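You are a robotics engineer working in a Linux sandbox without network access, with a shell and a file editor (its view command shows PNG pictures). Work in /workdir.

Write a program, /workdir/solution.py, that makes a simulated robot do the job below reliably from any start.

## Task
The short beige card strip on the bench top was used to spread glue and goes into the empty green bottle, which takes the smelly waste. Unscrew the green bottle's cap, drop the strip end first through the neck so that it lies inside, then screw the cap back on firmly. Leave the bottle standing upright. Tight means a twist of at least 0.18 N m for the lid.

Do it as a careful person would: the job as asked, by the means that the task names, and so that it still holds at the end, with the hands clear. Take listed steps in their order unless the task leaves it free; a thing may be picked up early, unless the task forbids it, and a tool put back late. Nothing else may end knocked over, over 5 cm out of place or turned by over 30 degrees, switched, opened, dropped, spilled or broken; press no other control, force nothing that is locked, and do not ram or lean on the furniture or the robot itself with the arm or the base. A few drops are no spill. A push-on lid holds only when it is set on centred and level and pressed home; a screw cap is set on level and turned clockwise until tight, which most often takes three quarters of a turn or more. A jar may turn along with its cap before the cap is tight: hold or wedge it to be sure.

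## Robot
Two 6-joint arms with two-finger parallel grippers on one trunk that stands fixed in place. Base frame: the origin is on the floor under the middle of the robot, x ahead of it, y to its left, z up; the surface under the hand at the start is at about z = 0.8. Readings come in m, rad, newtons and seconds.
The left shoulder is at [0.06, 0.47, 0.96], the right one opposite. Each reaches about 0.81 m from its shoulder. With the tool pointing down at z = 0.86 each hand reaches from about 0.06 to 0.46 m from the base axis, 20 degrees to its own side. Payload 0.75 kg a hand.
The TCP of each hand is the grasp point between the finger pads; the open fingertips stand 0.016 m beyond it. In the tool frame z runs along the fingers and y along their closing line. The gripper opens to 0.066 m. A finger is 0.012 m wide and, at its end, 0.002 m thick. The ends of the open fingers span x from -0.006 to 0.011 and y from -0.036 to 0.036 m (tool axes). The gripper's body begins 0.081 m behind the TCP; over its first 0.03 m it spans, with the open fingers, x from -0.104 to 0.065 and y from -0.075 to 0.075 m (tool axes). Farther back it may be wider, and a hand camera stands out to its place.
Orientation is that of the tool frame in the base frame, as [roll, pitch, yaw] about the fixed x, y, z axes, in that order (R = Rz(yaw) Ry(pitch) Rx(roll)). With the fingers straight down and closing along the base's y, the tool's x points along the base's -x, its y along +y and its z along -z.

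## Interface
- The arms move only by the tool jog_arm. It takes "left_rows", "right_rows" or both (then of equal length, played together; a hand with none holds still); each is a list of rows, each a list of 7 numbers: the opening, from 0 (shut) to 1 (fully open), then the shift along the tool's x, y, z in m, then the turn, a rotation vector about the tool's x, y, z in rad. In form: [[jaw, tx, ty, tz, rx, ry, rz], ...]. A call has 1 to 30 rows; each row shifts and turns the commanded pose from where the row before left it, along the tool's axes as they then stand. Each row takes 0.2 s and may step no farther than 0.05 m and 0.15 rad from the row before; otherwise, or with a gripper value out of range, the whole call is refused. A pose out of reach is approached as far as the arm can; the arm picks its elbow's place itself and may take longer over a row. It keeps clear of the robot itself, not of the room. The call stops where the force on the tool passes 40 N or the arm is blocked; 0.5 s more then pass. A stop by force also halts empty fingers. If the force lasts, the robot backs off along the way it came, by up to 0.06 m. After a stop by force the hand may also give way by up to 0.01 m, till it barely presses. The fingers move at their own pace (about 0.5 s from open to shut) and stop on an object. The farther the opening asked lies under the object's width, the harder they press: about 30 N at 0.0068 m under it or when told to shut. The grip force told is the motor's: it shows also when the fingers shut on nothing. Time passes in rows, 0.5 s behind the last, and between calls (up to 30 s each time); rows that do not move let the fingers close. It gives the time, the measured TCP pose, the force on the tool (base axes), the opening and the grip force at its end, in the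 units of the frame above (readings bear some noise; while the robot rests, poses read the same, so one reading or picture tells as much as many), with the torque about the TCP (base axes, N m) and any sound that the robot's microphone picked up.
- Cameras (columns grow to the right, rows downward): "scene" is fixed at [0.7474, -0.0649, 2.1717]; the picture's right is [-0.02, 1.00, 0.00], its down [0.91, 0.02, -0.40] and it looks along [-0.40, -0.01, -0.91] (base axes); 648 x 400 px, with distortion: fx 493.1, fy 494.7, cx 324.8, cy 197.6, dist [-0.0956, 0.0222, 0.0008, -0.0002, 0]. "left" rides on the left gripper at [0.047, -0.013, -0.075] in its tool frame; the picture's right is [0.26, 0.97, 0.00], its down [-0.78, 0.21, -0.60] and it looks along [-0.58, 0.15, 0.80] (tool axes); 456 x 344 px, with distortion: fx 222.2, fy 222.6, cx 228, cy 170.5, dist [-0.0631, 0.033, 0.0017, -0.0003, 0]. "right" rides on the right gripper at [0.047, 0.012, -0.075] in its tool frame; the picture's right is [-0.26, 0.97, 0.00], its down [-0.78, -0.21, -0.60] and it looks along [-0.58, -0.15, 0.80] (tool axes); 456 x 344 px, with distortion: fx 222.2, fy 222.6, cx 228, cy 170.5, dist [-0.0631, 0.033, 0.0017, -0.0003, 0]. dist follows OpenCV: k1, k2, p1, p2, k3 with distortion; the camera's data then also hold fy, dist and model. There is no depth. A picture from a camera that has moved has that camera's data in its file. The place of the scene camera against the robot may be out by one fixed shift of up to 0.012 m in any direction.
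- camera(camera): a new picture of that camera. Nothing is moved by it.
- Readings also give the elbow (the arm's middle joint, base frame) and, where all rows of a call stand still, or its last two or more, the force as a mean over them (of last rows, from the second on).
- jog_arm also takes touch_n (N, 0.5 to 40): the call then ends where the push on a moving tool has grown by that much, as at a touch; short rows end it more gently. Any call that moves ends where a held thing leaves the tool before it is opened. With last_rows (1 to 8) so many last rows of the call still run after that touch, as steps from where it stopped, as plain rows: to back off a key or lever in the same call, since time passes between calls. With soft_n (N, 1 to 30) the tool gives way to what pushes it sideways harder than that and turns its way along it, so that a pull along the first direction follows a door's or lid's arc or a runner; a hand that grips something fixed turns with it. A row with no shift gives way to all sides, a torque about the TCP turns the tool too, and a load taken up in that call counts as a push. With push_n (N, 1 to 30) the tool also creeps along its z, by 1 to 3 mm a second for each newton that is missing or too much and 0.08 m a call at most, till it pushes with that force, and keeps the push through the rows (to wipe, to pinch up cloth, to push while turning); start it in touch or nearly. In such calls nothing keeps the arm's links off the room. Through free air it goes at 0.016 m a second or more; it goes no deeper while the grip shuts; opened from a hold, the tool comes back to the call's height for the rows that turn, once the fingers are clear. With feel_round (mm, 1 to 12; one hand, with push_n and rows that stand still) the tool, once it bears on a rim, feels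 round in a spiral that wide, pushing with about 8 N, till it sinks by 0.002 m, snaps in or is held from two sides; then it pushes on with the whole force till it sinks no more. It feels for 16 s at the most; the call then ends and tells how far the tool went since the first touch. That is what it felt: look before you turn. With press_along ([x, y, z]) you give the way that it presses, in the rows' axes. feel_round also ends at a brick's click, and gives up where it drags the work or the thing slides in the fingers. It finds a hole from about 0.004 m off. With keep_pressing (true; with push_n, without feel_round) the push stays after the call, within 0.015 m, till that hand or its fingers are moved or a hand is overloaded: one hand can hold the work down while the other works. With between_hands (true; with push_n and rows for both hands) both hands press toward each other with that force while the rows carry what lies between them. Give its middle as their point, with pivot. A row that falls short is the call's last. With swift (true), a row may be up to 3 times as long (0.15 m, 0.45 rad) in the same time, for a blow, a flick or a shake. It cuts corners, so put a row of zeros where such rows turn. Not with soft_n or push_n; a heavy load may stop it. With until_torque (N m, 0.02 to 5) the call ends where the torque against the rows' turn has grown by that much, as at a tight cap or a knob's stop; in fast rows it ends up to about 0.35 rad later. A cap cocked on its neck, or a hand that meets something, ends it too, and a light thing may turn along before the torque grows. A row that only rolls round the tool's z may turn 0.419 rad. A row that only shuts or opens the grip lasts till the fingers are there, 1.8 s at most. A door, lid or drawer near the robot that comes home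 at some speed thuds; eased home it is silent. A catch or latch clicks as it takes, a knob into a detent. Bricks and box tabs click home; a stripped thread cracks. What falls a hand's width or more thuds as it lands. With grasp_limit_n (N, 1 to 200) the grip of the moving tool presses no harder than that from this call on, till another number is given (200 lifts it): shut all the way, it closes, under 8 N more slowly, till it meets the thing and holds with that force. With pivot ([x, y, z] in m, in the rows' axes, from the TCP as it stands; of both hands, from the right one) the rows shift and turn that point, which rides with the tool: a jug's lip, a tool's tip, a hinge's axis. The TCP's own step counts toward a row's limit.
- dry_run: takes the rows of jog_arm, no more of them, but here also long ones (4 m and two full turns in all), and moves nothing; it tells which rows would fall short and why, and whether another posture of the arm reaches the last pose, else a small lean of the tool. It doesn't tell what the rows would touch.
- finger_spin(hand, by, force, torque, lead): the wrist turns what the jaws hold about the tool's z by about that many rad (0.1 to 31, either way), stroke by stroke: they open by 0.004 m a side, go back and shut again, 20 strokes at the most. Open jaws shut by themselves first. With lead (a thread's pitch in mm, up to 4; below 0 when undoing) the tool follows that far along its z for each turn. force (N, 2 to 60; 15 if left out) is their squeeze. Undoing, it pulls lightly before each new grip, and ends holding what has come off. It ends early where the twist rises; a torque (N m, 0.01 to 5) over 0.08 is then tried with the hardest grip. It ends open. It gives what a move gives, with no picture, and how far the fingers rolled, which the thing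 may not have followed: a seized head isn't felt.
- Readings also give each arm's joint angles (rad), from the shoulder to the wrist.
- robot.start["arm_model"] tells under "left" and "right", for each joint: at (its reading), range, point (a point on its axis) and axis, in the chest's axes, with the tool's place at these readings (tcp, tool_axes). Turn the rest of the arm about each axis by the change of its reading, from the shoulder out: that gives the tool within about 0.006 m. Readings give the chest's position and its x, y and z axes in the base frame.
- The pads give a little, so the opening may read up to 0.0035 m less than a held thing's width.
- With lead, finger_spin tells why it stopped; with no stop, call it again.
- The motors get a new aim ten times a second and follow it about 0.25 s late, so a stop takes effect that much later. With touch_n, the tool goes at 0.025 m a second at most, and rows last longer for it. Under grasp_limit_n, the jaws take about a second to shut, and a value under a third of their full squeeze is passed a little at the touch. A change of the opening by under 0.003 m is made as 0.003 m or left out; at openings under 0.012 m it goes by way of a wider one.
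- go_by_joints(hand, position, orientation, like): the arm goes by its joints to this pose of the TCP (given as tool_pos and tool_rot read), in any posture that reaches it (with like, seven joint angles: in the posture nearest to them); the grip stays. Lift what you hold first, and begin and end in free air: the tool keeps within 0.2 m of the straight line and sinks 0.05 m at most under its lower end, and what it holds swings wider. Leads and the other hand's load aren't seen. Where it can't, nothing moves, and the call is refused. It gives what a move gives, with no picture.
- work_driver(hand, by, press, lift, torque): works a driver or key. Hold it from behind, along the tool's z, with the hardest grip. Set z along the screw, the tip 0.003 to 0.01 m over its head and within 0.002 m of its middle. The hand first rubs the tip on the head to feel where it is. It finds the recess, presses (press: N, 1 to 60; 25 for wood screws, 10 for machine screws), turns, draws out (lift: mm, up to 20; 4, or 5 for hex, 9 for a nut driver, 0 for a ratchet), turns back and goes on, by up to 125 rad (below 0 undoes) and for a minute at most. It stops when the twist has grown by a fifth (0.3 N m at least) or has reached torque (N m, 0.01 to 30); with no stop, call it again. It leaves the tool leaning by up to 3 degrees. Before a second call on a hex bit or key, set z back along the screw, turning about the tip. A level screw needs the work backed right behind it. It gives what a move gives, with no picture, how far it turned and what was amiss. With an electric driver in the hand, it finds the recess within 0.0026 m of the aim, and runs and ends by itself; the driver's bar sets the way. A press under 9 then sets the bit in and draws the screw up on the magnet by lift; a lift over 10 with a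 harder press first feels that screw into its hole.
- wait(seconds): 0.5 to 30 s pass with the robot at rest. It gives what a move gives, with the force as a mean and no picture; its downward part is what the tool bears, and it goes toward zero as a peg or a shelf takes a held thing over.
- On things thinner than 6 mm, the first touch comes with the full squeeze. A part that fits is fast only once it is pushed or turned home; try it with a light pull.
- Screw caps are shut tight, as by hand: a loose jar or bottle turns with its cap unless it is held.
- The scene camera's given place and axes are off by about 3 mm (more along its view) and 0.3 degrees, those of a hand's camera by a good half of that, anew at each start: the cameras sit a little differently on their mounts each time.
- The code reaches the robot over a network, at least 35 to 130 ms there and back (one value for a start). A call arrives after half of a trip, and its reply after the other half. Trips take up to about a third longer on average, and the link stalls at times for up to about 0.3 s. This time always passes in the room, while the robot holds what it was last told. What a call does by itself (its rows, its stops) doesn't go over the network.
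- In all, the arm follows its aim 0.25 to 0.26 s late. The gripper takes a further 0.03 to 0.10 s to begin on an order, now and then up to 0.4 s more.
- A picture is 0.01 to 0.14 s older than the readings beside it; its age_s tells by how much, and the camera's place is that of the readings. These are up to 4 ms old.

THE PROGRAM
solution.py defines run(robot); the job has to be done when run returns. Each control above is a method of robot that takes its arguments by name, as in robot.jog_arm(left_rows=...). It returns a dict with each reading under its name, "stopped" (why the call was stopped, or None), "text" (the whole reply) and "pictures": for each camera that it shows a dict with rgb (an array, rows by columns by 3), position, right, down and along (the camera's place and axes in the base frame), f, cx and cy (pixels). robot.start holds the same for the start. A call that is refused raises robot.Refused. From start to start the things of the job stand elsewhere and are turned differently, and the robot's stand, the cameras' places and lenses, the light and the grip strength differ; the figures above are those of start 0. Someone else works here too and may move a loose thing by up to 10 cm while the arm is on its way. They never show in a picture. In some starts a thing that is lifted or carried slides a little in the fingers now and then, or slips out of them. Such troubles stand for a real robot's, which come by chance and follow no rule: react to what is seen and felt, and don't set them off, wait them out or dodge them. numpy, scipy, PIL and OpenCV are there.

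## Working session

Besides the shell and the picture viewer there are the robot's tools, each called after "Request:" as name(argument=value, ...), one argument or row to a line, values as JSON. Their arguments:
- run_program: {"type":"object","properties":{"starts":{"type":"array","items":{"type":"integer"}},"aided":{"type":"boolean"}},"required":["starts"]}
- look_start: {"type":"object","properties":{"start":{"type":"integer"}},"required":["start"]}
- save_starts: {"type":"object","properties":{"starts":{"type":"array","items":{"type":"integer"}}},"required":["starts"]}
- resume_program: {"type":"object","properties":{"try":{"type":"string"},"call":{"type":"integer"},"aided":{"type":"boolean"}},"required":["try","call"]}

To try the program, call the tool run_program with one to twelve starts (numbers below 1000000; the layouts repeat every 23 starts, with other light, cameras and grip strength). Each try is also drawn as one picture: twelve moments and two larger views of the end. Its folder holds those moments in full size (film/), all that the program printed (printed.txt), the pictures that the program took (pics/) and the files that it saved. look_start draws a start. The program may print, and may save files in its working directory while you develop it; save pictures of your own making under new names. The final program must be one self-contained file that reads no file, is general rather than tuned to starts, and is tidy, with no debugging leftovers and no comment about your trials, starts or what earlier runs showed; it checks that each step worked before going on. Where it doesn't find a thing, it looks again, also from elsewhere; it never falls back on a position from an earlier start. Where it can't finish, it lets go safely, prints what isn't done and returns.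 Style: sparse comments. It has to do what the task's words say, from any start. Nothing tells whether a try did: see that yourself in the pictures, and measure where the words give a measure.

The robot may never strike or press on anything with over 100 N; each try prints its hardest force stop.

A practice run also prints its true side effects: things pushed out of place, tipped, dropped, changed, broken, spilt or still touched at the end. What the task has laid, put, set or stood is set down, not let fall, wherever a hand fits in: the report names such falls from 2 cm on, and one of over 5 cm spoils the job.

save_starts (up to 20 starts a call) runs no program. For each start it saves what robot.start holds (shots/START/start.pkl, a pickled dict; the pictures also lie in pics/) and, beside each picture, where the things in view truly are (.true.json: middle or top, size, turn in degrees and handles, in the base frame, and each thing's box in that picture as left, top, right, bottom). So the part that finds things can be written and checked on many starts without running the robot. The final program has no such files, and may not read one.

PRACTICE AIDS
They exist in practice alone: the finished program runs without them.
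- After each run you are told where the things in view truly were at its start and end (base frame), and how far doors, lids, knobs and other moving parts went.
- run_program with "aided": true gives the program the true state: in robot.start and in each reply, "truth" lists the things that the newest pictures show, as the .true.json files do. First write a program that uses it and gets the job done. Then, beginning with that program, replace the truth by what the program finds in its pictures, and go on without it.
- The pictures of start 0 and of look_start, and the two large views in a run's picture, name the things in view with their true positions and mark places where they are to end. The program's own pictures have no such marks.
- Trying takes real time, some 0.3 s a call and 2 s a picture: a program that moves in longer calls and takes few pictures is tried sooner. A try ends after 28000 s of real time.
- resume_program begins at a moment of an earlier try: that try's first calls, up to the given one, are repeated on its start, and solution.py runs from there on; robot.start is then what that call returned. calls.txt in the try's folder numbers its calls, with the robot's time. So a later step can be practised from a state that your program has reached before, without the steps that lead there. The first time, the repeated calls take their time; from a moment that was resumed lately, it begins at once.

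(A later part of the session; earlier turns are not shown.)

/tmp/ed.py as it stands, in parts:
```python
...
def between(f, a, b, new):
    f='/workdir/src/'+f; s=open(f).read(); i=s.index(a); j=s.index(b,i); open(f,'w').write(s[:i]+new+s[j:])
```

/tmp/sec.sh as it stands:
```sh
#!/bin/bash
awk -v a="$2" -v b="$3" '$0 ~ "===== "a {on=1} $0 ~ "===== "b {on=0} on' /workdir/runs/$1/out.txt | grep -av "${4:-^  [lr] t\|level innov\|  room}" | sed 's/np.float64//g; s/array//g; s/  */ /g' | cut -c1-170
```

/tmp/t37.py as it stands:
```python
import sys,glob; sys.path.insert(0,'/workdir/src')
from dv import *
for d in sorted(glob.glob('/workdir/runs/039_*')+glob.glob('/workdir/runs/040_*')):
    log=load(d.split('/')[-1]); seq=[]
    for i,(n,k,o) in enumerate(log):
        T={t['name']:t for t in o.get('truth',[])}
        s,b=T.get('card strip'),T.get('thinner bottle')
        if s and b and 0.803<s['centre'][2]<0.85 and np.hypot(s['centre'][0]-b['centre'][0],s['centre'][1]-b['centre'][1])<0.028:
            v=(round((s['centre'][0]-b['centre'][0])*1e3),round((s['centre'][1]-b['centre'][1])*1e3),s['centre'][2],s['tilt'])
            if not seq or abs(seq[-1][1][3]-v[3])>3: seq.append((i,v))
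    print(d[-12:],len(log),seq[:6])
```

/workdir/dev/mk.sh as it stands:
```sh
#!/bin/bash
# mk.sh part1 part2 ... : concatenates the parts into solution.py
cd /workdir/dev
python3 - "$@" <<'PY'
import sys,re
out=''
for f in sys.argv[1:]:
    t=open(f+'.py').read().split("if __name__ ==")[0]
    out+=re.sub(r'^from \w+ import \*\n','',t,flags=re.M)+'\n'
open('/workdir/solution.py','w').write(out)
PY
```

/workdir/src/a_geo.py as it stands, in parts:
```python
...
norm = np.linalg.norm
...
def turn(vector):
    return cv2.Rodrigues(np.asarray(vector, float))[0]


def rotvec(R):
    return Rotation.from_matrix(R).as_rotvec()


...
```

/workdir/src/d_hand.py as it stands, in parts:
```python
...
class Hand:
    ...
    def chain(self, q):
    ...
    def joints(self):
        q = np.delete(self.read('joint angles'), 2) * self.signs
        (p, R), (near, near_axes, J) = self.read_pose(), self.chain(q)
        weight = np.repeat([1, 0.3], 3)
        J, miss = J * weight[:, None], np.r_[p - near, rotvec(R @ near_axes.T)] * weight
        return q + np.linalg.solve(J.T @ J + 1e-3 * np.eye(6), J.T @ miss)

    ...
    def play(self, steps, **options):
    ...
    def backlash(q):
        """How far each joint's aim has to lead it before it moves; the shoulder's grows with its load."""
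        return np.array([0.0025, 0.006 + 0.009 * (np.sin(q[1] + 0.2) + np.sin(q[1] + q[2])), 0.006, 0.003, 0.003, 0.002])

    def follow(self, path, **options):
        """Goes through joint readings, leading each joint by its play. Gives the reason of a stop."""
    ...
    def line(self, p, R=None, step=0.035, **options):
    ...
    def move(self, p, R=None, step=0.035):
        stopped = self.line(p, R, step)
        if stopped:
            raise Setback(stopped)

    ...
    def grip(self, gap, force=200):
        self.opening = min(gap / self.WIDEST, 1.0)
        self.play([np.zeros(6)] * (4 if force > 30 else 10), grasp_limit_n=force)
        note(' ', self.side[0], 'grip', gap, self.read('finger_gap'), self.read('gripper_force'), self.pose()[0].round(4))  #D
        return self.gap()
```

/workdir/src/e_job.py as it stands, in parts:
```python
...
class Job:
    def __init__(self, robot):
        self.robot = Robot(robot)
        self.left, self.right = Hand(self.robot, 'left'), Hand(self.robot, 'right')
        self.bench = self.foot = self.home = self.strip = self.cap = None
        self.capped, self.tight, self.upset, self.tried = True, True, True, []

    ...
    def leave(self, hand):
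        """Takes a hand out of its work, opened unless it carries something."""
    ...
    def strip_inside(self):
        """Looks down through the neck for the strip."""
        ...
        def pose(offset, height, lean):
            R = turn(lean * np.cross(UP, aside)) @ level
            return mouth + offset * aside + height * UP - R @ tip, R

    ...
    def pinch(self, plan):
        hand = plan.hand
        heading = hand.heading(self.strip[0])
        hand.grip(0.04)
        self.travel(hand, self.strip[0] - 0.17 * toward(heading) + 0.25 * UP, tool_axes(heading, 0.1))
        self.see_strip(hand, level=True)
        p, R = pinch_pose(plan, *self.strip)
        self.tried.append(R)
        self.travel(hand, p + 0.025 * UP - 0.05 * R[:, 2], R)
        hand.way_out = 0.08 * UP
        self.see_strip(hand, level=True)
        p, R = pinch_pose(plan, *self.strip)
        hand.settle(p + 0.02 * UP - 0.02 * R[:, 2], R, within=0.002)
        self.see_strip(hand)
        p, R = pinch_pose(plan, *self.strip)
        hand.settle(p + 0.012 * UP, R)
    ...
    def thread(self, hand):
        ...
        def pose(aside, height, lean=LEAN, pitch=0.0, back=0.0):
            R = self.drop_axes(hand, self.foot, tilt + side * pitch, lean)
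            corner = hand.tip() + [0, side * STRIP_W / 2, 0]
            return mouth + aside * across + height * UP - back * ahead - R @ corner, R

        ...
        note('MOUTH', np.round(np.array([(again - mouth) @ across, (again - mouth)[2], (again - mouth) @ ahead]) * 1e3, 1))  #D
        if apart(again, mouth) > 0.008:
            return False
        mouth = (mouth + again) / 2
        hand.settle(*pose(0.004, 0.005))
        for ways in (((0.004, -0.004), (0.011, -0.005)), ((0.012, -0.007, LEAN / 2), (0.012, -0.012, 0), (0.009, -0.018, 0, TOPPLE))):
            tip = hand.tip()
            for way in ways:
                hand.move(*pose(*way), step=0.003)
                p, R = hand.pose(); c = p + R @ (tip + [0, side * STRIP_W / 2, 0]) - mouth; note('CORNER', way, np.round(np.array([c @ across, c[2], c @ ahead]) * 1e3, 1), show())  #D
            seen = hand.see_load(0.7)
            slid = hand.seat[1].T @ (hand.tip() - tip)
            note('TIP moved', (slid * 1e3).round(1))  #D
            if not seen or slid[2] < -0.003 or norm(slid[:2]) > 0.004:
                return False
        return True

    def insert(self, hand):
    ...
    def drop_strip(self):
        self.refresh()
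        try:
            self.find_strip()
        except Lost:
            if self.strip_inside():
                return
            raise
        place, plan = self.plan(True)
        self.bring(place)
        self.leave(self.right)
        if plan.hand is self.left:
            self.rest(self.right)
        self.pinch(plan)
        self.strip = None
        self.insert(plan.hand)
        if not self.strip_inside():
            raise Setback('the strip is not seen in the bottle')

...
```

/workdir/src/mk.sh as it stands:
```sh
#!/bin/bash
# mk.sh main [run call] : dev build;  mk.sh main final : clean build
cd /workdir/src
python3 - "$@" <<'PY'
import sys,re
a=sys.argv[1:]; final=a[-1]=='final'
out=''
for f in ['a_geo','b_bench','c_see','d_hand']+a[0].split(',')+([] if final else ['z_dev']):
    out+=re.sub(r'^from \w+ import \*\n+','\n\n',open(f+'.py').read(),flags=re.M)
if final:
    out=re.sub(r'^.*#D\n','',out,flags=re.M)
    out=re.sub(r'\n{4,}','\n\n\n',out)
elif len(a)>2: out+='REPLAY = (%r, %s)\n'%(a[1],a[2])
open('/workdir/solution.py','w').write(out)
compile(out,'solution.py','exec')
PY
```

```bash
cd /workdir/src; cat > /tmp/e1.py <<'E'
import sys; sys.path.insert(0,'/tmp')
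from ed import *
f='/workdir/src/d_hand.py'
between(f,'    def follow(self, path, **options):','        stopped = self.play(steps','''    def follow(self, path, gently=False, **options):
        """Goes through joint readings, leading each joint by its play. Gives the reason of a stop."""
        begin = q = self.joints()
        slack, steps, pace = self.slack.copy(), [], 0.2 if gently else 1.0
        aims = [q + self.backlash(q) * (self.SAG + slack)]
        for goal in path:
            moving = np.abs(goal - q) * len(path) > 0.0015
            slack[moving] = np.sign(goal - q)[moving]
            aims += [v + self.backlash(v) * (self.SAG + slack) for v in ((q, goal) if gently else (goal,))]
            q = goal
        poses = [self.chain(aim)[:2] for aim in aims]
        for (p, R), (next_p, next_R) in zip(poses, poses[1:]):
            shift, twist = R.T @ (next_p - p), rotvec(R.T @ next_R)
            n = int(max(norm(shift) / 0.049, norm(twist) / 0.148) / pace) + 1
            steps += [np.r_[turn(twist * k / n).T @ shift, twist] / n for k in range(n)]
''')
E
cat /tmp/ed.py; python3 /tmp/e1.py; sed -n '/def follow/,/def settle/p' d_hand.py; cd ..; for d in runs/039_* runs/040_*; do echo $d $(grep -a -A1 "TIP moved" $d/out.txt | grep -ac thud) $(grep -ac "CORNER (0.009" $d/out.txt); done | column -c 200
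```

```text
def sub(f, a, b, n=1):
    f='/workdir/src/'+f; s=open(f).read(); assert s.count(a)==n, (f, a, s.count(a)); open(f,'w').write(s.replace(a,b))
def between(f, a, b, new):
    f='/workdir/src/'+f; s=open(f).read(); i=s.index(a); j=s.index(b,i); open(f,'w').write(s[:i]+new+s[j:])
    def follow(self, path, **options):
        """Goes through joint readings, leading each joint by its play. Gives the reason of a stop."""
        begin = q = self.joints()
        slack, steps = self.slack.copy(), []
        p, R, _ = self.chain(q + self.backlash(q) * (self.SAG + slack))
        for aim in path:
            moving = np.abs(aim - q) * len(path) > 0.0015
            slack[moving], q = np.sign(aim - q)[moving], aim
            next_p, next_R, _ = self.chain(q + self.backlash(q) * (self.SAG + slack))
            shift, twist = R.T @ (next_p - p), rotvec(R.T @ next_R)
            n = int(max(norm(shift) / 0.049, norm(twist) / 0.148)) + 1
            steps += [np.r_[turn(twist * k / n).T @ shift, twist] / n for k in range(n)]
            p, R = next_p, next_R
        stopped = self.play(steps + [np.zeros(6)] * 2, **options)
        if not stopped:
            end = self.joints()
            self.slack = np.where(np.abs(end - begin) > 0.003, slack, np.clip((q - end) / self.backlash(q) + slack, -1, 1))
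        a, A, _ = self.chain(q + self.offsets); b, B = self.pose()  #D
        note(' ', self.side[0], 't%.0f' % self.robot.readings['time'], b.round(4), 'err', ((b - a - self.shift) * 1e3).round(1), np.degrees(rotvec(B @ A.T)).round(1), 'F', self.read('wrist_force'), 'gap', self.read('finger_gap'), 'q', self.joints().round(1))  #D
        return stopped

    def line(self, p, R=None, step=0.035, **options):
        start, start_axes = self.pose()
        twist = np.zeros(3) if R is None else rotvec(start_axes.T @ R)
        n = int(max(norm(p - start) / step, norm(twist) / 0.11)) + 1
        path = [self.joints()]
        for k in np.arange(1, n + 1) / n:
            q = self.solve(start + (p - start) * k, start_axes @ turn(twist * k), path[-1], margin=0)
            if q is None or np.abs(q - path[-1]).max() > 0.9:
                raise Setback(f'the {self.side} hand cannot go straight to {p.round(3)}')
            path.append(q)
        return self.follow(path[1:], **options)

    def move(self, p, R=None, step=0.035):
        stopped = self.line(p, R, step)
        if stopped:
            raise Setback(stopped)

    def settle(self, p, R, within=0.001, tries=5):Traceback (most recent call last):
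  File "/tmp/e1.py", line 4, in <module>
    between(f,'    def follow(self, path, **options):','        stopped = self.play(steps','''    def follow(self, path, gently=False, **options):
    ~~~~~~~^^^^^^^^^^^^^^^^^^^^^^^^^^^^^^^^^^^^^^^^^^^^^^^^^^^^^^^^^^^^^^^^^^^^^^^^^^^^^^^^^^^^^^^^^^^^^^^^^^^^^^^^^^^^^^^^^^^^^^^^^^^^^^^^^^^^^^^
            """Goes through joint readings, leading each joint by its play. Gives the reason of a stop."""
            ^^^^^^^^^^^^^^^^^^^^^^^^^^^^^^^^^^^^^^^^^^^^^^^^^^^^^^^^^^^^^^^^^^^^^^^^^^^^^^^^^^^^^^^^^^^^^^
    ...<12 lines>...
                steps += [np.r_[turn(twist * k / n).T @ shift, twist] / n for k in range(n)]
                ^^^^^^^^^^^^^^^^^^^^^^^^^^^^^^^^^^^^^^^^^^^^^^^^^^^^^^^^^^^^^^^^^^^^^^^^^^^^
    ''')
    ^^^^
  File "/tmp/ed.py", line 4, in between
    f='/workdir/src/'+f; s=open(f).read(); i=s.index(a); j=s.index(b,i); open(f,'w').write(s[:i]+new+s[j:])
                           ~~~~^^^
FileNotFoundError: [Errno 2] No such file or directory: '/workdir/src//workdir/src/d_hand.py'
bash: column: command not found
```

```bash
cd /workdir/src; sed -i "s#f='/workdir/src/d_hand.py'#f='d_hand.py'#" /tmp/e1.py; cat >> /tmp/e1.py <<'E'
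sub(f,'''    def move(self, p, R=None, step=0.035):
        stopped = self.line(p, R, step)''','''    def move(self, p, R=None, step=0.035, gently=False):
        stopped = self.line(p, R, step, gently=gently)''')
f='e_job.py'
sub(f,"hand.move(*pose(*way), step=0.003)","hand.move(*pose(*way), step=0.003, gently=True)")
sub(f,'''                hand.grip(0.04)
                hand.load = None
                self.leave(hand)
                return
''','''                hand.grip(0.04)
                self.landed, hand.load = 'thud' in str(self.robot.readings.get('heard')), None
                self.leave(hand)
                return
''')
sub(f,'''            if self.strip_inside():
                return
            raise
''','''            if self.strip_inside():
                return
            if not self.landed:
                raise
            print('The strip is out of sight, but it was let go in the neck and heard to land.')
            return
        self.landed = False
''')
sub(f,"self.capped, self.tight, self.upset, self.tried = True, True, True, []","self.capped = self.tight = self.upset = True\n        self.landed, self.tried = False, []")
E
python3 /tmp/e1.py; cd ..; for d in runs/039_* runs/040_*; do echo -n "${d:5} $(grep -a -A1 "TIP moved" $d/out.txt | grep -ac thud) $(grep -ac "CORNER (0.009" $d/out.txt); "; done; cd src; ./mk.sh e_job
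```

```text
039_start100 1 1; 039_start101 1 1; 039_start102 1 1; 039_start103 1 1; 039_start104 1 1; 039_start105 1 1; 039_start106 1 1; 039_start107 1 1; 039_start108 1 1; 039_start109 1 1; 039_start110 1 1; 039_start111 1 1; 040_start101 1 1; 040_start105 1 1; 040_start106 1 1; 040_start107 1 1; 040_start110 1 1; 040_start111 1 1; 040_start112 2 1; 040_start113 1 1; 040_start114 1 1; 040_start115 1 1; 040_start116 2 1; 040_start117 1 1; 
```

Request:
run_program(
  starts=[112,116,118,119,120,121,122,123,124,125,126,127],
  aided=true,
)

```text
start 112: the program ran to its end; ended at 462 s after 229 calls; force stops 0; side effects: none; picture: runs/044_start112/film.png
truly, at the start (base frame, m): thinner bottle middle [0.471, 0.146, 0.901], turned -148.0 degrees; card strip middle [0.502, -0.016, 0.801], turned -27.0 degrees; lid middle [0.471, 0.146, 0.998], turned -148.0 degrees; lasting margin middle [0.571, -0.348, 0.9], its own corners [[0.64, -0.32, 0.887], [0.522, -0.319, 0.914], [0.522, -0.372, 0.914], [0.64, -0.387, 0.887]], 44% lying open
truly, at the end (base frame, m): thinner bottle middle [0.469, 0.154, 0.901], turned -148.0 degrees; lid middle [0.469, 0.154, 0.999], turned -140.0 degrees; lasting margin middle [0.571, -0.348, 0.9], its own corners [[0.64, -0.32, 0.887], [0.522, -0.319, 0.914], [0.522, -0.372, 0.914], [0.64, -0.387, 0.887]], 44% lying open; bench stove knob middle [0.55, 0.358, 0.858], turned to 0.0 degrees (shut 0.0, open 150.0); lasting margin middle [0.571, -0.202, 0.901], its own corners [[0.64, -0.163, 0.887], [0.522, -0.178, 0.915], [0.522, -0.231, 0.916], [0.64, -0.23, 0.887]], 49% lying open
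truly, parts that move: bench stove knob turns from 0 (shut) to 150 (open) degrees: 0 at the start, 0 to 0 on the way, 0 at the end; pincer handle turns from 0 (shut) to 42 (open) degrees: 10 at the start, 10 to 10 on the way, 10 at the end
SOUND heard: thud
 Setback in drop_strip: the strip is not seen in the bottle
 TURNED 263.0 [0.41 0.39 0.37] [-0.01 -0.19 -0.24] tle [0.361, 0.119, 0.903] -141 0 lid [0.361, 0.119, 1.0] -134 0
 Done: the strip is in the bottle and the cap is on tight.

start 116: the program ran to its end; ended at 400 s after 201 calls; force stops 0; side effects: none; picture: runs/044_start116/film.png
truly, at the start (base frame, m): thinner bottle middle [0.467, 0.112, 0.901], turned -170.0 degrees; card strip middle [0.48, -0.053, 0.801], turned 123.0 degrees; lid middle [0.467, 0.112, 0.998], turned -170.0 degrees; lasting margin middle [0.571, -0.348, 0.9], its own corners [[0.64, -0.32, 0.887], [0.522, -0.319, 0.914], [0.522, -0.372, 0.914], [0.64, -0.387, 0.887]], 44% lying open
truly, at the end (base frame, m): thinner bottle middle [0.469, 0.105, 0.901], turned -172.0 degrees; lasting margin middle [0.571, -0.348, 0.9], its own corners [[0.64, -0.32, 0.887], [0.522, -0.319, 0.914], [0.522, -0.372, 0.914], [0.64, -0.387, 0.887]], 44% lying open; bench stove knob middle [0.55, 0.358, 0.858], turned to 0.0 degrees (shut 0.0, open 150.0); lid middle [0.469, 0.105, 0.999], turned -163.0 degrees
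truly, parts that move: bench stove knob turns from 0 (shut) to 150 (open) degrees: 0 at the start, 0 to 0 on the way, 0 at the end; pincer handle turns from 0 (shut) to 42 (open) degrees: 10 at the start, 10 to 10 on the way, 10 at the end
Setback in drop_strip: the strip is not where it was
 SOUND heard: thud
 TURNED 241.0 [-0.5  -0.24  0.38] [-0.01 -0.14 -0.2 ] tle [0.355, 0.122, 0.902] -163 2 rip [0.354, 0.119, 0.811] 1 168 lid [0.357, 0.125, 0.999] -154 2
 Done: the strip is in the bottle and the cap is on tight.

start 118: the program ran to its end; ended at 335 s after 168 calls; force stops 0; side effects: none; picture: runs/044_start118/film.png
truly, at the start (base frame, m): thinner bottle middle [0.312, 0.097, 0.901], turned -169.0 degrees; card strip middle [0.301, 0.003, 0.801], turned -118.0 degrees; lid middle [0.312, 0.097, 0.998], turned -169.0 degrees; lasting margin middle [0.571, -0.348, 0.9], its own corners [[0.64, -0.32, 0.887], [0.522, -0.319, 0.914], [0.522, -0.372, 0.914], [0.64, -0.387, 0.887]], 44% lying open; bench stove knob middle [0.55, 0.358, 0.858], turned to 0.0 degrees (shut 0.0, open 150.0)
truly, at the end (base frame, m): thinner bottle middle [0.32, 0.099, 0.901], turned -171.0 degrees; lid middle [0.32, 0.099, 0.999], turned -163.0 degrees; lasting margin middle [0.571, -0.348, 0.9], its own corners [[0.64, -0.32, 0.887], [0.522, -0.319, 0.914], [0.522, -0.372, 0.914], [0.64, -0.387, 0.887]], 44% lying open; bench stove knob middle [0.55, 0.358, 0.858], turned to 0.0 degrees (shut 0.0, open 150.0)
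truly, parts that move: bench stove knob turns from 0 (shut) to 150 (open) degrees: 0 at the start, 0 to 0 on the way, 0 at the end; pincer handle turns from 0 (shut) to 42 (open) degrees: 10 at the start, 10 to 10 on the way, 10 at the end
SOUND heard: thud
 TURNED 241.0 [-0.01  0.11  0.37] [-0.03 -0.14 -0.2 ] tle [0.32, 0.099, 0.902] -171 0 rip [0.321, 0.099, 0.812] -136 165 lid [0.32, 0.098, 0.999] -163 0
 Done: the strip is in the bottle and the cap is on tight.

start 119: the program ran to its end; ended at 350 s after 176 calls; force stops 0; side effects: none; picture: runs/044_start119/film.png
truly, at the start (base frame, m): thinner bottle middle [0.25, 0.159, 0.901], turned 11.0 degrees; card strip middle [0.381, 0.07, 0.801], turned -86.0 degrees; lid middle [0.25, 0.159, 0.998], turned 11.0 degrees; lasting margin middle [0.521, -0.348, 0.9], its own corners [[0.59, -0.32, 0.887], [0.472, -0.319, 0.914], [0.472, -0.372, 0.914], [0.59, -0.387, 0.887]], 44% lying open; bench stove knob middle [0.5, 0.358, 0.858], turned to 0.0 degrees (shut 0.0, open 150.0); lasting margin middle [0.521, -0.202, 0.901], its own corners [[0.59, -0.163, 0.887], [0.472, -0.178, 0.915], [0.472, -0.231, 0.916], [0.59, -0.23, 0.887]], 49% lying open; shoe on its last middle [0.59, -0.349, 0.853], turned 180.0 degrees; pincer handle middle [0.58, -0.485, 0.809], turned to 10.0 degrees (shut 0.0, open 42.0)
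truly, at the end (base frame, m): thinner bottle middle [0.253, 0.16, 0.901], turned 10.0 degrees; lid middle [0.253, 0.16, 0.999], turned 15.0 degrees; lasting margin middle [0.521, -0.348, 0.9], its own corners [[0.59, -0.32, 0.887], [0.472, -0.319, 0.914], [0.472, -0.372, 0.914], [0.59, -0.387, 0.887]], 44% lying open; bench stove knob middle [0.5, 0.358, 0.858], turned to 0.0 degrees (shut 0.0, open 150.0); lasting margin middle [0.521, -0.202, 0.901], its own corners [[0.59, -0.163, 0.887], [0.472, -0.178, 0.915], [0.472, -0.231, 0.916], [0.59, -0.23, 0.887]], 49% lying open; shoe on its last middle [0.59, -0.349, 0.853], turned 180.0 degrees
truly, parts that move: bench stove knob turns from 0 (shut) to 150 (open) degrees: 0 at the start, 0 to 0 on the way, 0 at the end; pincer handle turns from 0 (shut) to 42 (open) degrees: 10 at the start, 10 to 10 on the way, 10 at the end
Setback in drop_strip: stopped in row 4 (right hand): the held thing left the tool; the commanded pose is now the measured one
 SOUND heard: thud
 TURNED 246.0 [0.09 0.29 0.42] [ 0.3  -0.24 -0.3 ] tle [0.256, 0.162, 0.902] 10 2 rip [0.254, 0.16, 0.812] 164 165 lid [0.258, 0.164, 0.999] 15 2
 Done: the strip is in the bottle and the cap is on tight.

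start 120: the program ran to its end; ended at 436 s after 213 calls; force stops 0; side effects: none; picture: runs/044_start120/film.png
truly, at the start (base frame, m): thinner bottle middle [0.388, 0.281, 0.901], turned -70.0 degrees; card strip middle [0.359, 0.108, 0.801], turned 101.0 degrees; lid middle [0.388, 0.281, 0.998], turned -70.0 degrees; lasting margin middle [0.571, -0.348, 0.9], its own corners [[0.64, -0.32, 0.887], [0.522, -0.319, 0.914], [0.522, -0.372, 0.914], [0.64, -0.387, 0.887]], 44% lying open; bench stove knob middle [0.55, 0.358, 0.858], turned to 0.0 degrees (shut 0.0, open 150.0)
truly, at the end (base frame, m): thinner bottle middle [0.388, 0.285, 0.901], turned -70.0 degrees; lid middle [0.388, 0.285, 0.999], turned -61.0 degrees; lasting margin middle [0.571, -0.348, 0.9], its own corners [[0.64, -0.32, 0.887], [0.522, -0.319, 0.914], [0.522, -0.372, 0.914], [0.64, -0.387, 0.887]], 44% lying open; bench stove knob middle [0.55, 0.358, 0.858], turned to 0.0 degrees (shut 0.0, open 150.0); lasting margin middle [0.571, -0.202, 0.901], its own corners [[0.64, -0.163, 0.887], [0.522, -0.178, 0.915], [0.522, -0.231, 0.916], [0.64, -0.23, 0.887]], 49% lying open
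truly, parts that move: bench stove knob turns from 0 (shut) to 150 (open) degrees: 0 at the start, 0 to 0 on the way, 0 at the end; pincer handle turns from 0 (shut) to 42 (open) degrees: 10 at the start, 10 to 10 on the way, 10 at the end
Setback in drop_strip: the strip is not where it was
 SOUND heard: thud
 TURNED 240.0 [-0.24  0.03  0.36] [ 0.16 -0.12 -0.27] tle [0.3, 0.162, 0.902] -93 1 rip [0.3, 0.161, 0.811] 8 167 lid [0.299, 0.163, 0.999] -83 1
 Done: the strip is in the bottle and the cap is on tight.

start 121: the program ran to its end; ended at 683 s after 324 calls; force stops 0; side effects: none; picture: runs/044_start121/film.png
truly, at the start (base frame, m): thinner bottle middle [0.302, 0.038, 0.901], turned 172.0 degrees; card strip middle [0.447, -0.084, 0.801], turned -80.0 degrees; lid middle [0.302, 0.038, 0.998], turned 172.0 degrees; lasting margin middle [0.521, -0.202, 0.901], its own corners [[0.59, -0.163, 0.887], [0.472, -0.178, 0.915], [0.472, -0.231, 0.916], [0.59, -0.231, 0.887]], 49% lying open; lasting margin middle [0.521, -0.348, 0.9], its own corners [[0.59, -0.32, 0.887], [0.472, -0.319, 0.914], [0.472, -0.372, 0.914], [0.59, -0.388, 0.887]], 44% lying open
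truly, at the end (base frame, m): thinner bottle middle [0.301, 0.039, 0.901], turned 173.0 degrees; lasting margin middle [0.521, -0.348, 0.9], its own corners [[0.59, -0.32, 0.887], [0.472, -0.319, 0.914], [0.472, -0.372, 0.914], [0.59, -0.388, 0.887]], 44% lying open; bench stove knob middle [0.5, 0.358, 0.858], turned to 0.0 degrees (shut 0.0, open 150.0); lasting margin middle [0.521, -0.202, 0.901], its own corners [[0.59, -0.163, 0.887], [0.472, -0.178, 0.915], [0.472, -0.231, 0.916], [0.59, -0.231, 0.887]], 49% lying open; shoe on its last middle [0.59, -0.35, 0.853], turned 180.0 degrees; lid middle [0.301, 0.039, 0.999], turned -180.0 degrees; pincer handle middle [0.58, -0.485, 0.809], turned to 10.0 degrees (shut 0.0, open 42.0)
truly, parts that move: bench stove knob turns from 0 (shut) to 150 (open) degrees: 0 at the start, 0 to 0 on the way, 0 at the end; pincer handle turns from 0 (shut) to 42 (open) degrees: 10 at the start, 10 to 10 on the way, 10 at the end
Setback in unscrew: the bottle slid in the fingers
 Setback in drop_strip: the strip is not where it was
 Setback in drop_strip: the strip lay askew in the fingers and was drawn nearer
 Setback in drop_strip: the strip lay askew in the fingers and was drawn nearer
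 Setback in drop_strip: the strip lay askew in the fingers and was drawn nearer
 SOUND heard: thud
 Setback in drop_strip: the strip is not seen in the bottle
 TURNED 240.0 [0.42 0.22 0.31] [ 0.3  -0.16 -0.23] tle [0.237, 0.135, 0.902] -178 0 lid [0.238, 0.135, 0.999] -171 0
 Done: the strip is in the bottle and the cap is on tight.

start 122: the program ran to its end; ended at 421 s after 214 calls; force stops 0; side effects: none; picture: runs/044_start122/film.png
truly, at the start (base frame, m): thinner bottle middle [0.363, 0.266, 0.901], turned 73.0 degrees; card strip middle [0.411, -0.094, 0.801], turned -109.0 degrees; lid middle [0.363, 0.266, 0.998], turned 73.0 degrees; lasting margin middle [0.571, -0.348, 0.9], its own corners [[0.64, -0.32, 0.887], [0.522, -0.319, 0.914], [0.522, -0.372, 0.914], [0.64, -0.387, 0.887]], 44% lying open; bench stove knob middle [0.55, 0.358, 0.858], turned to 0.0 degrees (shut 0.0, open 150.0)
truly, at the end (base frame, m): thinner bottle middle [0.363, 0.268, 0.901], turned 73.0 degrees; lid middle [0.363, 0.268, 0.999], turned 81.0 degrees; lasting margin middle [0.571, -0.348, 0.9], its own corners [[0.64, -0.32, 0.887], [0.522, -0.319, 0.914], [0.522, -0.372, 0.914], [0.64, -0.387, 0.887]], 44% lying open; bench stove knob middle [0.55, 0.358, 0.858], turned to 0.0 degrees (shut 0.0, open 150.0)
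truly, parts that move: bench stove knob turns from 0 (shut) to 150 (open) degrees: 0 at the start, 0 to 0 on the way, 0 at the end; pincer handle turns from 0 (shut) to 42 (open) degrees: 10 at the start, 10 to 10 on the way, 10 at the end
SOUND heard: thud
 TURNED 239.0 [-0.25 -0.2   0.35] [ 0.28 -0.3  -0.19] tle [0.312, 0.137, 0.902] 54 1 rip [0.312, 0.135, 0.812] -73 164 lid [0.312, 0.139, 0.999] 61 1
 Done: the strip is in the bottle and the cap is on tight.

start 123: the program ran to its end; ended at 390 s after 204 calls; force stops 0; side effects: none; picture: runs/044_start123/film.png
truly, at the start (base frame, m): thinner bottle middle [0.353, 0.153, 0.901], turned 138.0 degrees; card strip middle [0.47, 0.105, 0.801], turned 108.0 degrees; lid middle [0.353, 0.153, 0.998], turned 138.0 degrees; lasting margin middle [0.571, -0.348, 0.9], its own corners [[0.64, -0.32, 0.887], [0.522, -0.319, 0.914], [0.522, -0.372, 0.914], [0.64, -0.387, 0.887]], 44% lying open; bench stove knob middle [0.55, 0.358, 0.858], turned to 0.0 degrees (shut 0.0, open 150.0)
truly, at the end (base frame, m): thinner bottle middle [0.35, 0.154, 0.901], turned 134.0 degrees; lid middle [0.35, 0.154, 0.999], turned 139.0 degrees; lasting margin middle [0.571, -0.348, 0.9], its own corners [[0.64, -0.32, 0.887], [0.522, -0.319, 0.914], [0.522, -0.372, 0.914], [0.64, -0.387, 0.887]], 44% lying open; bench stove knob middle [0.55, 0.358, 0.858], turned to 0.0 degrees (shut 0.0, open 150.0)
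truly, parts that move: bench stove knob turns from 0 (shut) to 150 (open) degrees: 0 at the start, 0 to 0 on the way, 0 at the end
Setback in unscrew: the bottle slid in the fingers
 SOUND heard: thud
 TURNED 242.0 [0.24 0.16 0.36] [-0.13 -0.16 -0.24] tle [0.294, 0.062, 0.903] 136 1 rip [0.293, 0.061, 0.813] -111 16 lid [0.295, 0.063, 1.0] 140 1
 Done: the strip is in the bottle and the cap is on tight.

start 124: the program ran to its end; ended at 383 s after 197 calls; force stops 0; side effects: none; picture: runs/044_start124/film.png
truly, at the start (base frame, m): thinner bottle middle [0.403, 0.086, 0.901], turned -37.0 degrees; card strip middle [0.401, 0.004, 0.801], turned 164.0 degrees; lid middle [0.403, 0.086, 0.998], turned -37.0 degrees; lasting margin middle [0.571, -0.348, 0.9], its own corners [[0.64, -0.32, 0.887], [0.522, -0.319, 0.914], [0.522, -0.372, 0.914], [0.64, -0.387, 0.887]], 44% lying open
truly, at the end (base frame, m): thinner bottle middle [0.404, 0.085, 0.901], turned -37.0 degrees; lasting margin middle [0.571, -0.348, 0.9], its own corners [[0.64, -0.32, 0.887], [0.522, -0.319, 0.914], [0.522, -0.372, 0.914], [0.64, -0.387, 0.887]], 44% lying open; lid middle [0.404, 0.085, 0.998], turned -32.0 degrees; bench stove knob middle [0.55, 0.358, 0.858], turned to 0.0 degrees (shut 0.0, open 150.0)
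truly, parts that move: bench stove knob turns from 0 (shut) to 150 (open) degrees: 0 at the start, 0 to 0 on the way, 0 at the end; pincer handle turns from 0 (shut) to 42 (open) degrees: 10 at the start, 10 to 10 on the way, 10 at the end
SOUND heard: thud
 TURNED 239.0 [0.31 0.38 0.35] [ 0.34 -0.2  -0.28] tle [0.299, 0.161, 0.901] -26 0 rip [0.298, 0.162, 0.812] 71 15 lid [0.298, 0.161, 0.998] -21 0
 Done: the strip is in the bottle and the cap is on tight.

start 125: the program ran to its end; ended at 330 s after 162 calls; force stops 0; side effects: none; picture: runs/044_start125/film.png
truly, at the start (base frame, m): thinner bottle middle [0.361, 0.089, 0.901], turned -116.0 degrees; card strip middle [0.406, -0.13, 0.801], turned -106.0 degrees; lid middle [0.361, 0.089, 0.998], turned -116.0 degrees; lasting margin middle [0.521, -0.348, 0.9], its own corners [[0.59, -0.32, 0.887], [0.472, -0.319, 0.914], [0.472, -0.372, 0.914], [0.59, -0.387, 0.887]], 44% lying open; lasting margin middle [0.521, -0.202, 0.901], its own corners [[0.59, -0.163, 0.887], [0.472, -0.178, 0.915], [0.472, -0.231, 0.916], [0.59, -0.23, 0.887]], 49% lying open; shoe on its last middle [0.59, -0.349, 0.853], turned 180.0 degrees; pincer handle middle [0.58, -0.485, 0.809], turned to 10.0 degrees (shut 0.0, open 42.0)
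truly, at the end (base frame, m): thinner bottle middle [0.359, 0.095, 0.901], turned -116.0 degrees; lasting margin middle [0.521, -0.348, 0.9], its own corners [[0.59, -0.32, 0.887], [0.472, -0.319, 0.914], [0.472, -0.372, 0.914], [0.59, -0.387, 0.887]], 44% lying open; lid middle [0.359, 0.095, 0.999], turned -110.0 degrees; lasting margin middle [0.521, -0.202, 0.901], its own corners [[0.59, -0.163, 0.887], [0.472, -0.178, 0.915], [0.472, -0.231, 0.916], [0.59, -0.23, 0.887]], 49% lying open; shoe on its last middle [0.59, -0.349, 0.853], turned 180.0 degrees; pincer handle middle [0.58, -0.485, 0.809], turned to 10.0 degrees (shut 0.0, open 42.0)
truly, parts that move: pincer handle turns from 0 (shut) to 42 (open) degrees: 10 at the start, 10 to 10 on the way, 10 at the end; bench stove knob turns from 0 (shut) to 150 (open) degrees: 0 at the start, 0 to 0 on the way, 0 at the end
SOUND heard: thud
 TURNED 241.0 [0.43 0.23 0.34] [-0.2  -0.05 -0.26] tle [0.36, 0.095, 0.903] -116 1 rip [0.359, 0.095, 0.812] -161 169 lid [0.361, 0.096, 1.0] -110 1
 Done: the strip is in the bottle and the cap is on tight.

start 126: the program ran to its end; ended at 421 s after 205 calls; force stops 0; side effects: none; picture: runs/044_start126/film.png
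truly, at the start (base frame, m): thinner bottle middle [0.479, 0.224, 0.901], turned 169.0 degrees; card strip middle [0.432, -0.058, 0.801], turned 158.0 degrees; lid middle [0.479, 0.224, 0.998], turned 169.0 degrees; lasting margin middle [0.571, -0.298, 0.9], its own corners [[0.64, -0.27, 0.887], [0.522, -0.269, 0.914], [0.522, -0.322, 0.914], [0.64, -0.337, 0.887]], 44% lying open
truly, at the end (base frame, m): thinner bottle middle [0.481, 0.222, 0.901], turned 167.0 degrees; lid middle [0.481, 0.222, 0.999], turned 172.0 degrees; bench stove knob middle [0.55, 0.408, 0.858], turned to 0.0 degrees (shut 0.0, open 150.0); lasting margin middle [0.571, -0.298, 0.9], its own corners [[0.64, -0.27, 0.887], [0.522, -0.269, 0.914], [0.522, -0.322, 0.914], [0.64, -0.337, 0.887]], 44% lying open
truly, parts that move: bench stove knob turns from 0 (shut) to 150 (open) degrees: 0 at the start, 0 to 0 on the way, 0 at the end; pincer handle turns from 0 (shut) to 42 (open) degrees: 10 at the start, 10 to 10 on the way, 10 at the end
SOUND heard: thud
 TURNED 245.0 [-0.33 -0.3   0.37] [-0.27  0.1  -0.26] tle [0.369, 0.133, 0.903] 149 1 rip [0.368, 0.132, 0.813] -179 164 lid [0.369, 0.135, 1.0] 155 1
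 Done: the strip is in the bottle and the cap is on tight.

start 127: the program ran to its end; ended at 435 s after 224 calls; force stops 0; side effects: none; picture: runs/044_start127/film.png
truly, at the start (base frame, m): thinner bottle middle [0.416, 0.278, 0.901], turned -65.0 degrees; card strip middle [0.345, -0.037, 0.801], turned 88.0 degrees; lid middle [0.416, 0.278, 0.998], turned -65.0 degrees; lasting margin middle [0.571, -0.348, 0.9], its own corners [[0.64, -0.32, 0.887], [0.522, -0.319, 0.914], [0.522, -0.372, 0.914], [0.64, -0.387, 0.887]], 44% lying open; bench stove knob middle [0.55, 0.358, 0.858], turned to 0.0 degrees (shut 0.0, open 150.0)
truly, at the end (base frame, m): thinner bottle middle [0.415, 0.28, 0.901], turned -65.0 degrees; lid middle [0.415, 0.28, 0.998], turned -59.0 degrees; lasting margin middle [0.571, -0.348, 0.9], its own corners [[0.64, -0.32, 0.887], [0.522, -0.319, 0.914], [0.522, -0.372, 0.914], [0.64, -0.387, 0.887]], 44% lying open; bench stove knob middle [0.55, 0.358, 0.858], turned to 0.0 degrees (shut 0.0, open 150.0); lasting margin middle [0.571, -0.202, 0.901], its own corners [[0.64, -0.163, 0.887], [0.522, -0.178, 0.915], [0.522, -0.231, 0.916], [0.64, -0.23, 0.887]], 49% lying open
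truly, parts that move: bench stove knob turns from 0 (shut) to 150 (open) degrees: 0 at the start, 0 to 0 on the way, 0 at the end
SOUND heard: thud
 TURNED 244.0 [0.18 0.13 0.36] [ 0.1  -0.21 -0.21] tle [0.37, 0.123, 0.903] -85 1 rip [0.369, 0.122, 0.813] -137 14 lid [0.371, 0.125, 1.0] -80 1
 Done: the strip is in the bottle and the cap is on tight.
```

```bash
cd /workdir; sed -i "s#glob.glob('/workdir/runs/039_\*')+glob.glob('/workdir/runs/040_\*')#glob.glob('/workdir/runs/'+sys.argv[1]+'_*')#" /tmp/t37.py; python3 /tmp/t37.py 044; grep -a -B14 -A3 "left the tool; the" runs/044_start119/out.txt | cut -c1-210 | head -40; grep -a "inside\|out of sight" runs/044_start112/out.txt runs/044_start121/out.txt
```

```text
044_start112 230 [(108, (-16, 8, 0.829, 90))]
044_start116 202 [(109, (0, 0, 0.81, 169))]
044_start118 169 [(90, (1, 0, 0.811, 166))]
044_start119 177 [(101, (0, 0, 0.812, 166))]
044_start120 214 [(119, (8, -14, 0.829, 103)), (171, (-1, 1, 0.811, 166))]
044_start121 325 [(209, (-1, 23, 0.829, 90)), (259, (1, 1, 0.811, 166))]
044_start122 215 [(118, (0, 0, 0.811, 166))]
044_start123 205 [(118, (16, 6, 0.829, 80)), (168, (0, 1, 0.812, 15))]
044_start124 198 [(104, (-1, 1, 0.811, 14))]
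044_start125 163 [(87, (0, 0, 0.809, 171))]
044_start126 206 [(109, (0, 0, 0.811, 165))]
044_start127 225 [(121, (10, 9, 0.827, 63)), (149, (-1, 1, 0.812, 15))]
  r t103 [0.3849 0.0297 0.886 ] err [-1.1  0.5 -0. ] [-0.1 -0.   0.1] F [3.  4.2 5.5] gap 0.04 q [ 0.9  0.6  1.3  0.4  0.8 -0.7]
  #51 pic right tle [0.252, 0.161, 0.901] 11 0 rip [0.381, 0.07, 0.801] -86 0 lid [0.317, 0.359, 0.808] -152 0
right level innov [ 1.8 -0.6 -2.9] [0.5 0.4 0.5] chi 4 [-0.   0.2 -0.1  0.3  1.2 -3. ] [11.1 -3.6  3.4]
strip [(np.float64(0.0), array([0.3882, 0.0691, 0.8   ]), 94)]
  r t105 [0.3878 0.0435 0.8547] err [-0.5 -0.6 -0.3] [-0.1  0.2  0.1] F [-12.7 -17.8   2.7] gap 0.04 q [ 0.9  0.7  1.2  0.4  0.7 -0.7]
  #53 pic right tle [0.252, 0.161, 0.901] 11 0 rip [0.381, 0.07, 0.801] -86 0 lid [0.317, 0.359, 0.808] -152 0
strip [(np.float64(0.0), array([0.3885, 0.0693, 0.8   ]), 95)]
  r t106 [0.3894 0.0538 0.8284] err [-0.3 -0.5 -1.2] [ 0.   0.2 -0.3] F [-12.9 -18.5   3.4] gap 0.04 q [ 0.9  0.8  1.2  0.4  0.7 -0.8]
  r t108 [0.3908 0.0552 0.8227] err [1.1 0.9 2.1] [ 0.3 -0.5  0.2] F [ -7.5 -11.9   4.5] gap 0.04 q [ 0.9  0.8  1.2  0.4  0.7 -0.8]
  nudge [-0.     -0.     -0.0025] [0.3906 0.0552 0.8201] [-11.4 -16.5   4.5]
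  nudge [-0.     -0.     -0.0025] [0.3909 0.0559 0.8204] [ -9.1 -13.5   6.9]
  nudge [-0.     -0.     -0.0025] [0.3915 0.0564 0.8204] [ -8.5 -13.7   9.1]
  nudge [0.     0.     0.0073] [0.3915 0.0565 0.8204] [-6.  -9.9  2.9]
  r grip 0 0.0173 6.9 [0.3902 0.0572 0.8215]
STOP stopped in row 4 (right hand): the held thing left the tool; the commanded pose is now the measured one
  r t119 [0.3893 0.0556 0.8348] err [-0.9 -1.5 -6.7] [-0.2  0.3  0.1] F [-7.1 -9.6 -0.7] gap 0.0 q [ 0.9  0.8  1.2  0.4  0.7 -0.8]
Setback in drop_strip: stopped in row 4 (right hand): the held thing left the tool; the commanded pose is now the measured one
===== drop_strip 1
  r grip 0.066 0.0659 0.0 [0.3892 0.0556 0.8349]
  r t123 [0.3886 0.0551 0.9243] err [-0.6 -0.5  9.4] [ 0.9 -0.8  0.1] F [ 0.5  1.8 -8.1] gap 0.0659 q [ 0.9  0.7  1.1  0.3  0.9 -0.7]
runs/044_start112/out.txt:inside 0 [-0.46 -0.33 -0.47]
runs/044_start112/out.txt:inside 0 [-0.46 -0.34 -0.47]
runs/044_start112/out.txt:The strip is out of sight, but it was let go in the neck and heard to land.
runs/044_start121/out.txt:inside 0 [-0.47 -0.38 -0.51]
runs/044_start121/out.txt:inside 22 [-0.48 -0.38 -0.52]
runs/044_start121/out.txt:The strip is out of sight, but it was let go in the neck and heard to land.
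```

```bash
cd /workdir; /tmp/sec.sh 044_start121 'drop_strip 0' 'screw_on' '^  [lr] t\|level innov\|  room\|pic \|nudge\|^bottle' | head -90
```

```text
===== drop_strip 0
strip [((0.2), ([ 0.4451, -0.0882, 0.8 ]), 101), ((9.1), ([0.4973, 0.0942, 0.8 ]), 95)]
plan 6.0 ('right', ([ 0.2 , -0.98, -0. ]), (0.6), 0.8) [0.236 0.134 0.8 ] [0.236 0.134 0.8 ]
 r grip 0.04 0.0398 0.1 [ 0.2677 -0.4521 1.1287]
strip [((0.1), ([ 0.4446, -0.0891, 0.8 ]), 102)]
strip [((0.0), ([ 0.4463, -0.0894, 0.8 ]), 101)]
strip []
Setback in drop_strip: the strip is not where it was
===== drop_strip 1
 r grip 0.066 0.0655 0.0 [ 0.4297 -0.0673 0.8498]
scene bottle [0.226 0.141 0.8 ] 1.0
strip [((0.0), ([ 0.4417, -0.0013, 0.8 ]), 101), ((8.6), ([0.4978, 0.0963, 0.8 ]), 80)]
plan 12.5 ('left', ([ 0.19, -0.98, -0. ]), (0.75), 0.66) [0.226 0.141 0.8 ] [0.226 0.141 0.8 ]
 l grip 0.04 0.0402 0.1 [0.2685 0.4529 1.1326]
strip [((0.0), ([ 0.441 , -0.0024, 0.8 ]), 101)]
level failed 0.3810160923402402
strip [((0.0), ([0.4424, 0.0007, 0.8 ]), 100)]
strip [((0.0), ([0.4427, 0.0002, 0.8 ]), 99)]
 l grip 0 0.0207 4.5 [0.439 0.0107 0.8176]
STOP stopped in row 10 (left hand): the held thing left the tool; the commanded pose is now the measured one
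 l grip 0 0.0 6.5 [0.4403 0.0114 0.8188]
Setback in drop_strip: the strip lay askew in the fingers and was drawn nearer
===== drop_strip 2
 l grip 0.066 0.0659 0.2 [0.4138 0.0313 0.8305]
scene bottle [0.2257 0.1406 0.8 ] 1.0
strip [((0.0), ([ 0.4397, -0.0028, 0.8 ]), 118), ((11.1), ([0.5024, 0.0905, 0.8 ]), 139)]
plan 4.0 ('right', ([ 0.46, -0.89, -0. ]), (0.75), 0.66) [0.226 0.141 0.8 ] [0.226 0.141 0.8 ]
 r grip 0.04 0.0398 0.1 [ 0.2673 -0.4514 1.1304]
strip [((0.0), ([ 0.4387, -0.0022, 0.8 ]), 117)]
strip [((0.0), ([ 0.4402, -0.0029, 0.8 ]), 117)]
strip [((0.0), ([ 0.4411, -0.0036, 0.8 ]), 117)]
STOP stopped in row 4 (right hand): the held thing left the tool; the commanded pose is now the measured one
 r grip 0 0.0 26.0 [0.4383 0.0046 0.8201]
Setback in drop_strip: the strip lay askew in the fingers and was drawn nearer
===== drop_strip 3
 r grip 0.066 0.0655 0.0 [0.4045 0.0193 0.8337]
scene bottle [0.2253 0.1407 0.8 ] 0.99
strip [((0.0), ([0.4456, 0.0084, 0.8 ]), 134), ((11.9), ([0.5005, 0.0897, 0.8 ]), 144)]
plan 2.8 ('right', ([ 0.69, -0.72, -0. ]), (0.6), 0.66) [0.225 0.141 0.8 ] [0.225 0.141 0.8 ]
 r grip 0.04 0.0398 0.0 [ 0.2668 -0.4514 1.1297]
strip [((0.0), ([0.4446, 0.0087, 0.8 ]), 134)]
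strip [((0.0), ([0.4464, 0.0081, 0.8 ]), 133)]
strip [((0.1), ([0.4466, 0.0072, 0.8 ]), 133)]
 r grip 0 0.0203 4.1 [0.4395 0.0165 0.8182]
 r grip 0 0.0203 4.3 [0.4396 0.0161 0.818 ]
 r grip 0 0.0175 7.1 [0.4393 0.0148 0.8181]
Setback in drop_strip: the strip lay askew in the fingers and was drawn nearer
===== drop_strip 4
 r grip 0.066 0.0659 0.0 [0.4037 0.0215 0.8248]
scene bottle [0.2253 0.1407 0.8 ] 1.0
strip [((0.0), ([0.4202, 0.0206, 0.8 ]), 169), ((25.7), ([0.5028, 0.0956, 0.8 ]), 81)]
plan 0.3 ('right', ([ 0.98, -0.2 , -0. ]), (0.0), 0.52) [0.225 0.141 0.8 ] [0.225 0.141 0.8 ]
 r grip 0.04 0.0402 0.0 [ 0.2678 -0.4497 1.1323]
strip [((0.0), ([0.4193, 0.0208, 0.8 ]), 169)]
strip [((0.1), ([0.4214, 0.0203, 0.8 ]), 168)]
strip [((0.0), ([0.4215, 0.0204, 0.8 ]), 169)]
 r grip 0 0.0175 5.0 [0.4061 0.0242 0.8182]
held strip [ 2.4 2.8 -0.4] [ 2. -0.6 0.1] 0.95 0.95 16
MOUTH [-1.3 -1.3 0.7]
CORNER (0.004, -0.004) [ 4.4 -5.2 0.9] tle [0.238, 0.134, 0.901] -178 0 rip [0.231, 0.137, 1.027] -29 91 lid [0.314, 0.344, 0.808] 21 0
CORNER (0.011, -0.005) [10.4 -5.8 0. ] tle [0.237, 0.134, 0.902] -178 1 rip [0.225, 0.14, 1.026] -30 91 lid [0.314, 0.344, 0.808] 21 0
held strip [ 2.4 2.4 -0.5] [ 1.7 -0.4 0. ] 0.94 0.95 12
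TIP moved [ 0.1 -0.2 -0.1]
CORNER (0.012, -0.007, 0.25) [11.8 -8.5 -0.8] tle [0.236, 0.134, 0.902] -178 1 rip [0.23, 0.136, 1.025] -28 91 lid [0.314, 0.344, 0.808] 21 0
CORNER (0.012, -0.012, 0) [ 11.1 -10.3 1.2] tle [0.238, 0.134, 0.902] -178 0 rip [0.237, 0.134, 1.022] 117 91 lid [0.314, 0.344, 0.808] 21 0
CORNER (0.009, -0.018, 0, 0.12) [ 11.5 -19.6 -0.7] tle [0.238, 0.134, 0.902] -178 0 rip [0.235, 0.13, 1.013] 76 98 lid [0.314, 0.344, 0.808] 21 0
held strip [ 1.7 2.5 -1.7] [ 2.2 -0.2 0. ] 1.0 1.0 15
TIP moved [-0.4 -0.4 -1.2]
SOUND heard: thud
 r grip 0.04 0.0398 0.0 [0.22 0.1077 1.0237]
 r grip 0.066 0.0655 0.1 [0.22 0.1074 1.0237]
inside 0 [-0.47 -0.38 -0.51]
Setback in drop_strip: the strip is not seen in the bottle
===== drop_strip 5
 l grip 0.066 0.0659 0.0 [0.2375 0.1096 1.0353]
scene bottle [0.2256 0.1412 0.8 ] 1.0
strip [((13.2), ([0.4999, 0.0939, 0.8 ]), 104), ((48.0), ([ 0.5109, -0.3755, 0.8 ]), 77)]
strip []
strip []
strip [((270.8), ([ 0.1805, -0.3196, 0.8 ]), 90)]
strip []
strip [((9.1), ([0.5032, 0.0986, 0.8 ]), 118)]
strip [((119.7), ([0.178 , 0.2249, 0.8 ]), 90)]
inside 22 [-0.48 -0.38 -0.52]
The strip is out of sight, but it was let go in the neck and heard to land.
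```

```bash
cd /workdir; cat runs/03[79]_*/out.txt runs/04[04]_*/out.txt | grep -a "^Setback" | cut -c1-110 | sort | uniq -c | sort -rn; cat runs/03[79]_*/out.txt runs/04[04]_*/out.txt | grep -a "^held cap" | awk '{print}' | sed 's/[][]/ /g' | awk '{d=sqrt($3*$3+$4*$4+$5*$5); if (d>3.5 || $7>5 || $7<-5 || $9<0.6) print}' | head -20; cat runs/03[79]_*/out.txt runs/04[04]_*/out.txt | grep -a "^held cap" | wc -l;  cat runs/03[79]_*/out.txt runs/04[04]_*/out.txt | grep -a "^STAND" | cut -c1-100 | awk '{ if ($0 !~ /True \[ *-?[0-2]\.[0-9]* +-?[0-2]\./) print}'
```

```text
     15 Setback in drop_strip: the strip is not where it was
      8 Setback in drop_strip: the strip is not seen in the bottle
      6 Setback in drop_strip: the strip lay askew in the fingers and was drawn nearer
      6 Setback in drop_strip: the card strip is not in sight
      5 Setback in drop_strip: stopped in row 4 (right hand): the held thing left the tool; the commanded pose is now 
      4 Setback in unscrew: the bottle slid in the fingers
      3 Setback in drop_strip: the strip slipped out of the fingers
      3 Setback in drop_strip: the fingers missed the strip
      1 Setback in screw_on: the cap sits badly in the fingers
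      1 Setback in put_back: the bottle slid in the fingers
      1 Setback in drop_strip: the strip sits badly in the fingers
      1 Setback in drop_strip: stopped in row 11 (right hand): the held thing left the tool; the commanded pose is now
held cap  -1.   0.5 -3.8    0.1 -3.5 -0.   0.8 0.8 4
held cap   0.  -0.5  1.7   -0.  -4.4 -0.   0.23 0.18 1
held cap  -0.4 -3.9 -1.1   -0.  -0.1 -0.   0.8 0.8 2
held cap   4.2 -2.4  1.6   -0.  18.8  0.   0.77 0.78 19
held cap  -1.1 -3.2 -0.9    0.  -0.4  0.   0.78 0.63 20
held cap   1.9  0.3 -4.3    0. -4.  0.  0.76 0.77 20
held cap   1.3  3.5 -2.3    0.1 -1.8 -0.   0.78 0.77 16
held cap  -1.2  0.6 -2.5   -0.  -5.1 -0.   0.84 0.81 10
held cap  -2.8  2.6  1.9   -0.1 -0.2 -0.   0.97 0.97 18
held cap  -2.8  2.7  2.    -0.  -0.4  0.   0.8 0.8 11
held cap   1.8  2.4 -3.7    0.1 -0.  -0.   0.8 0.85 26
86
```

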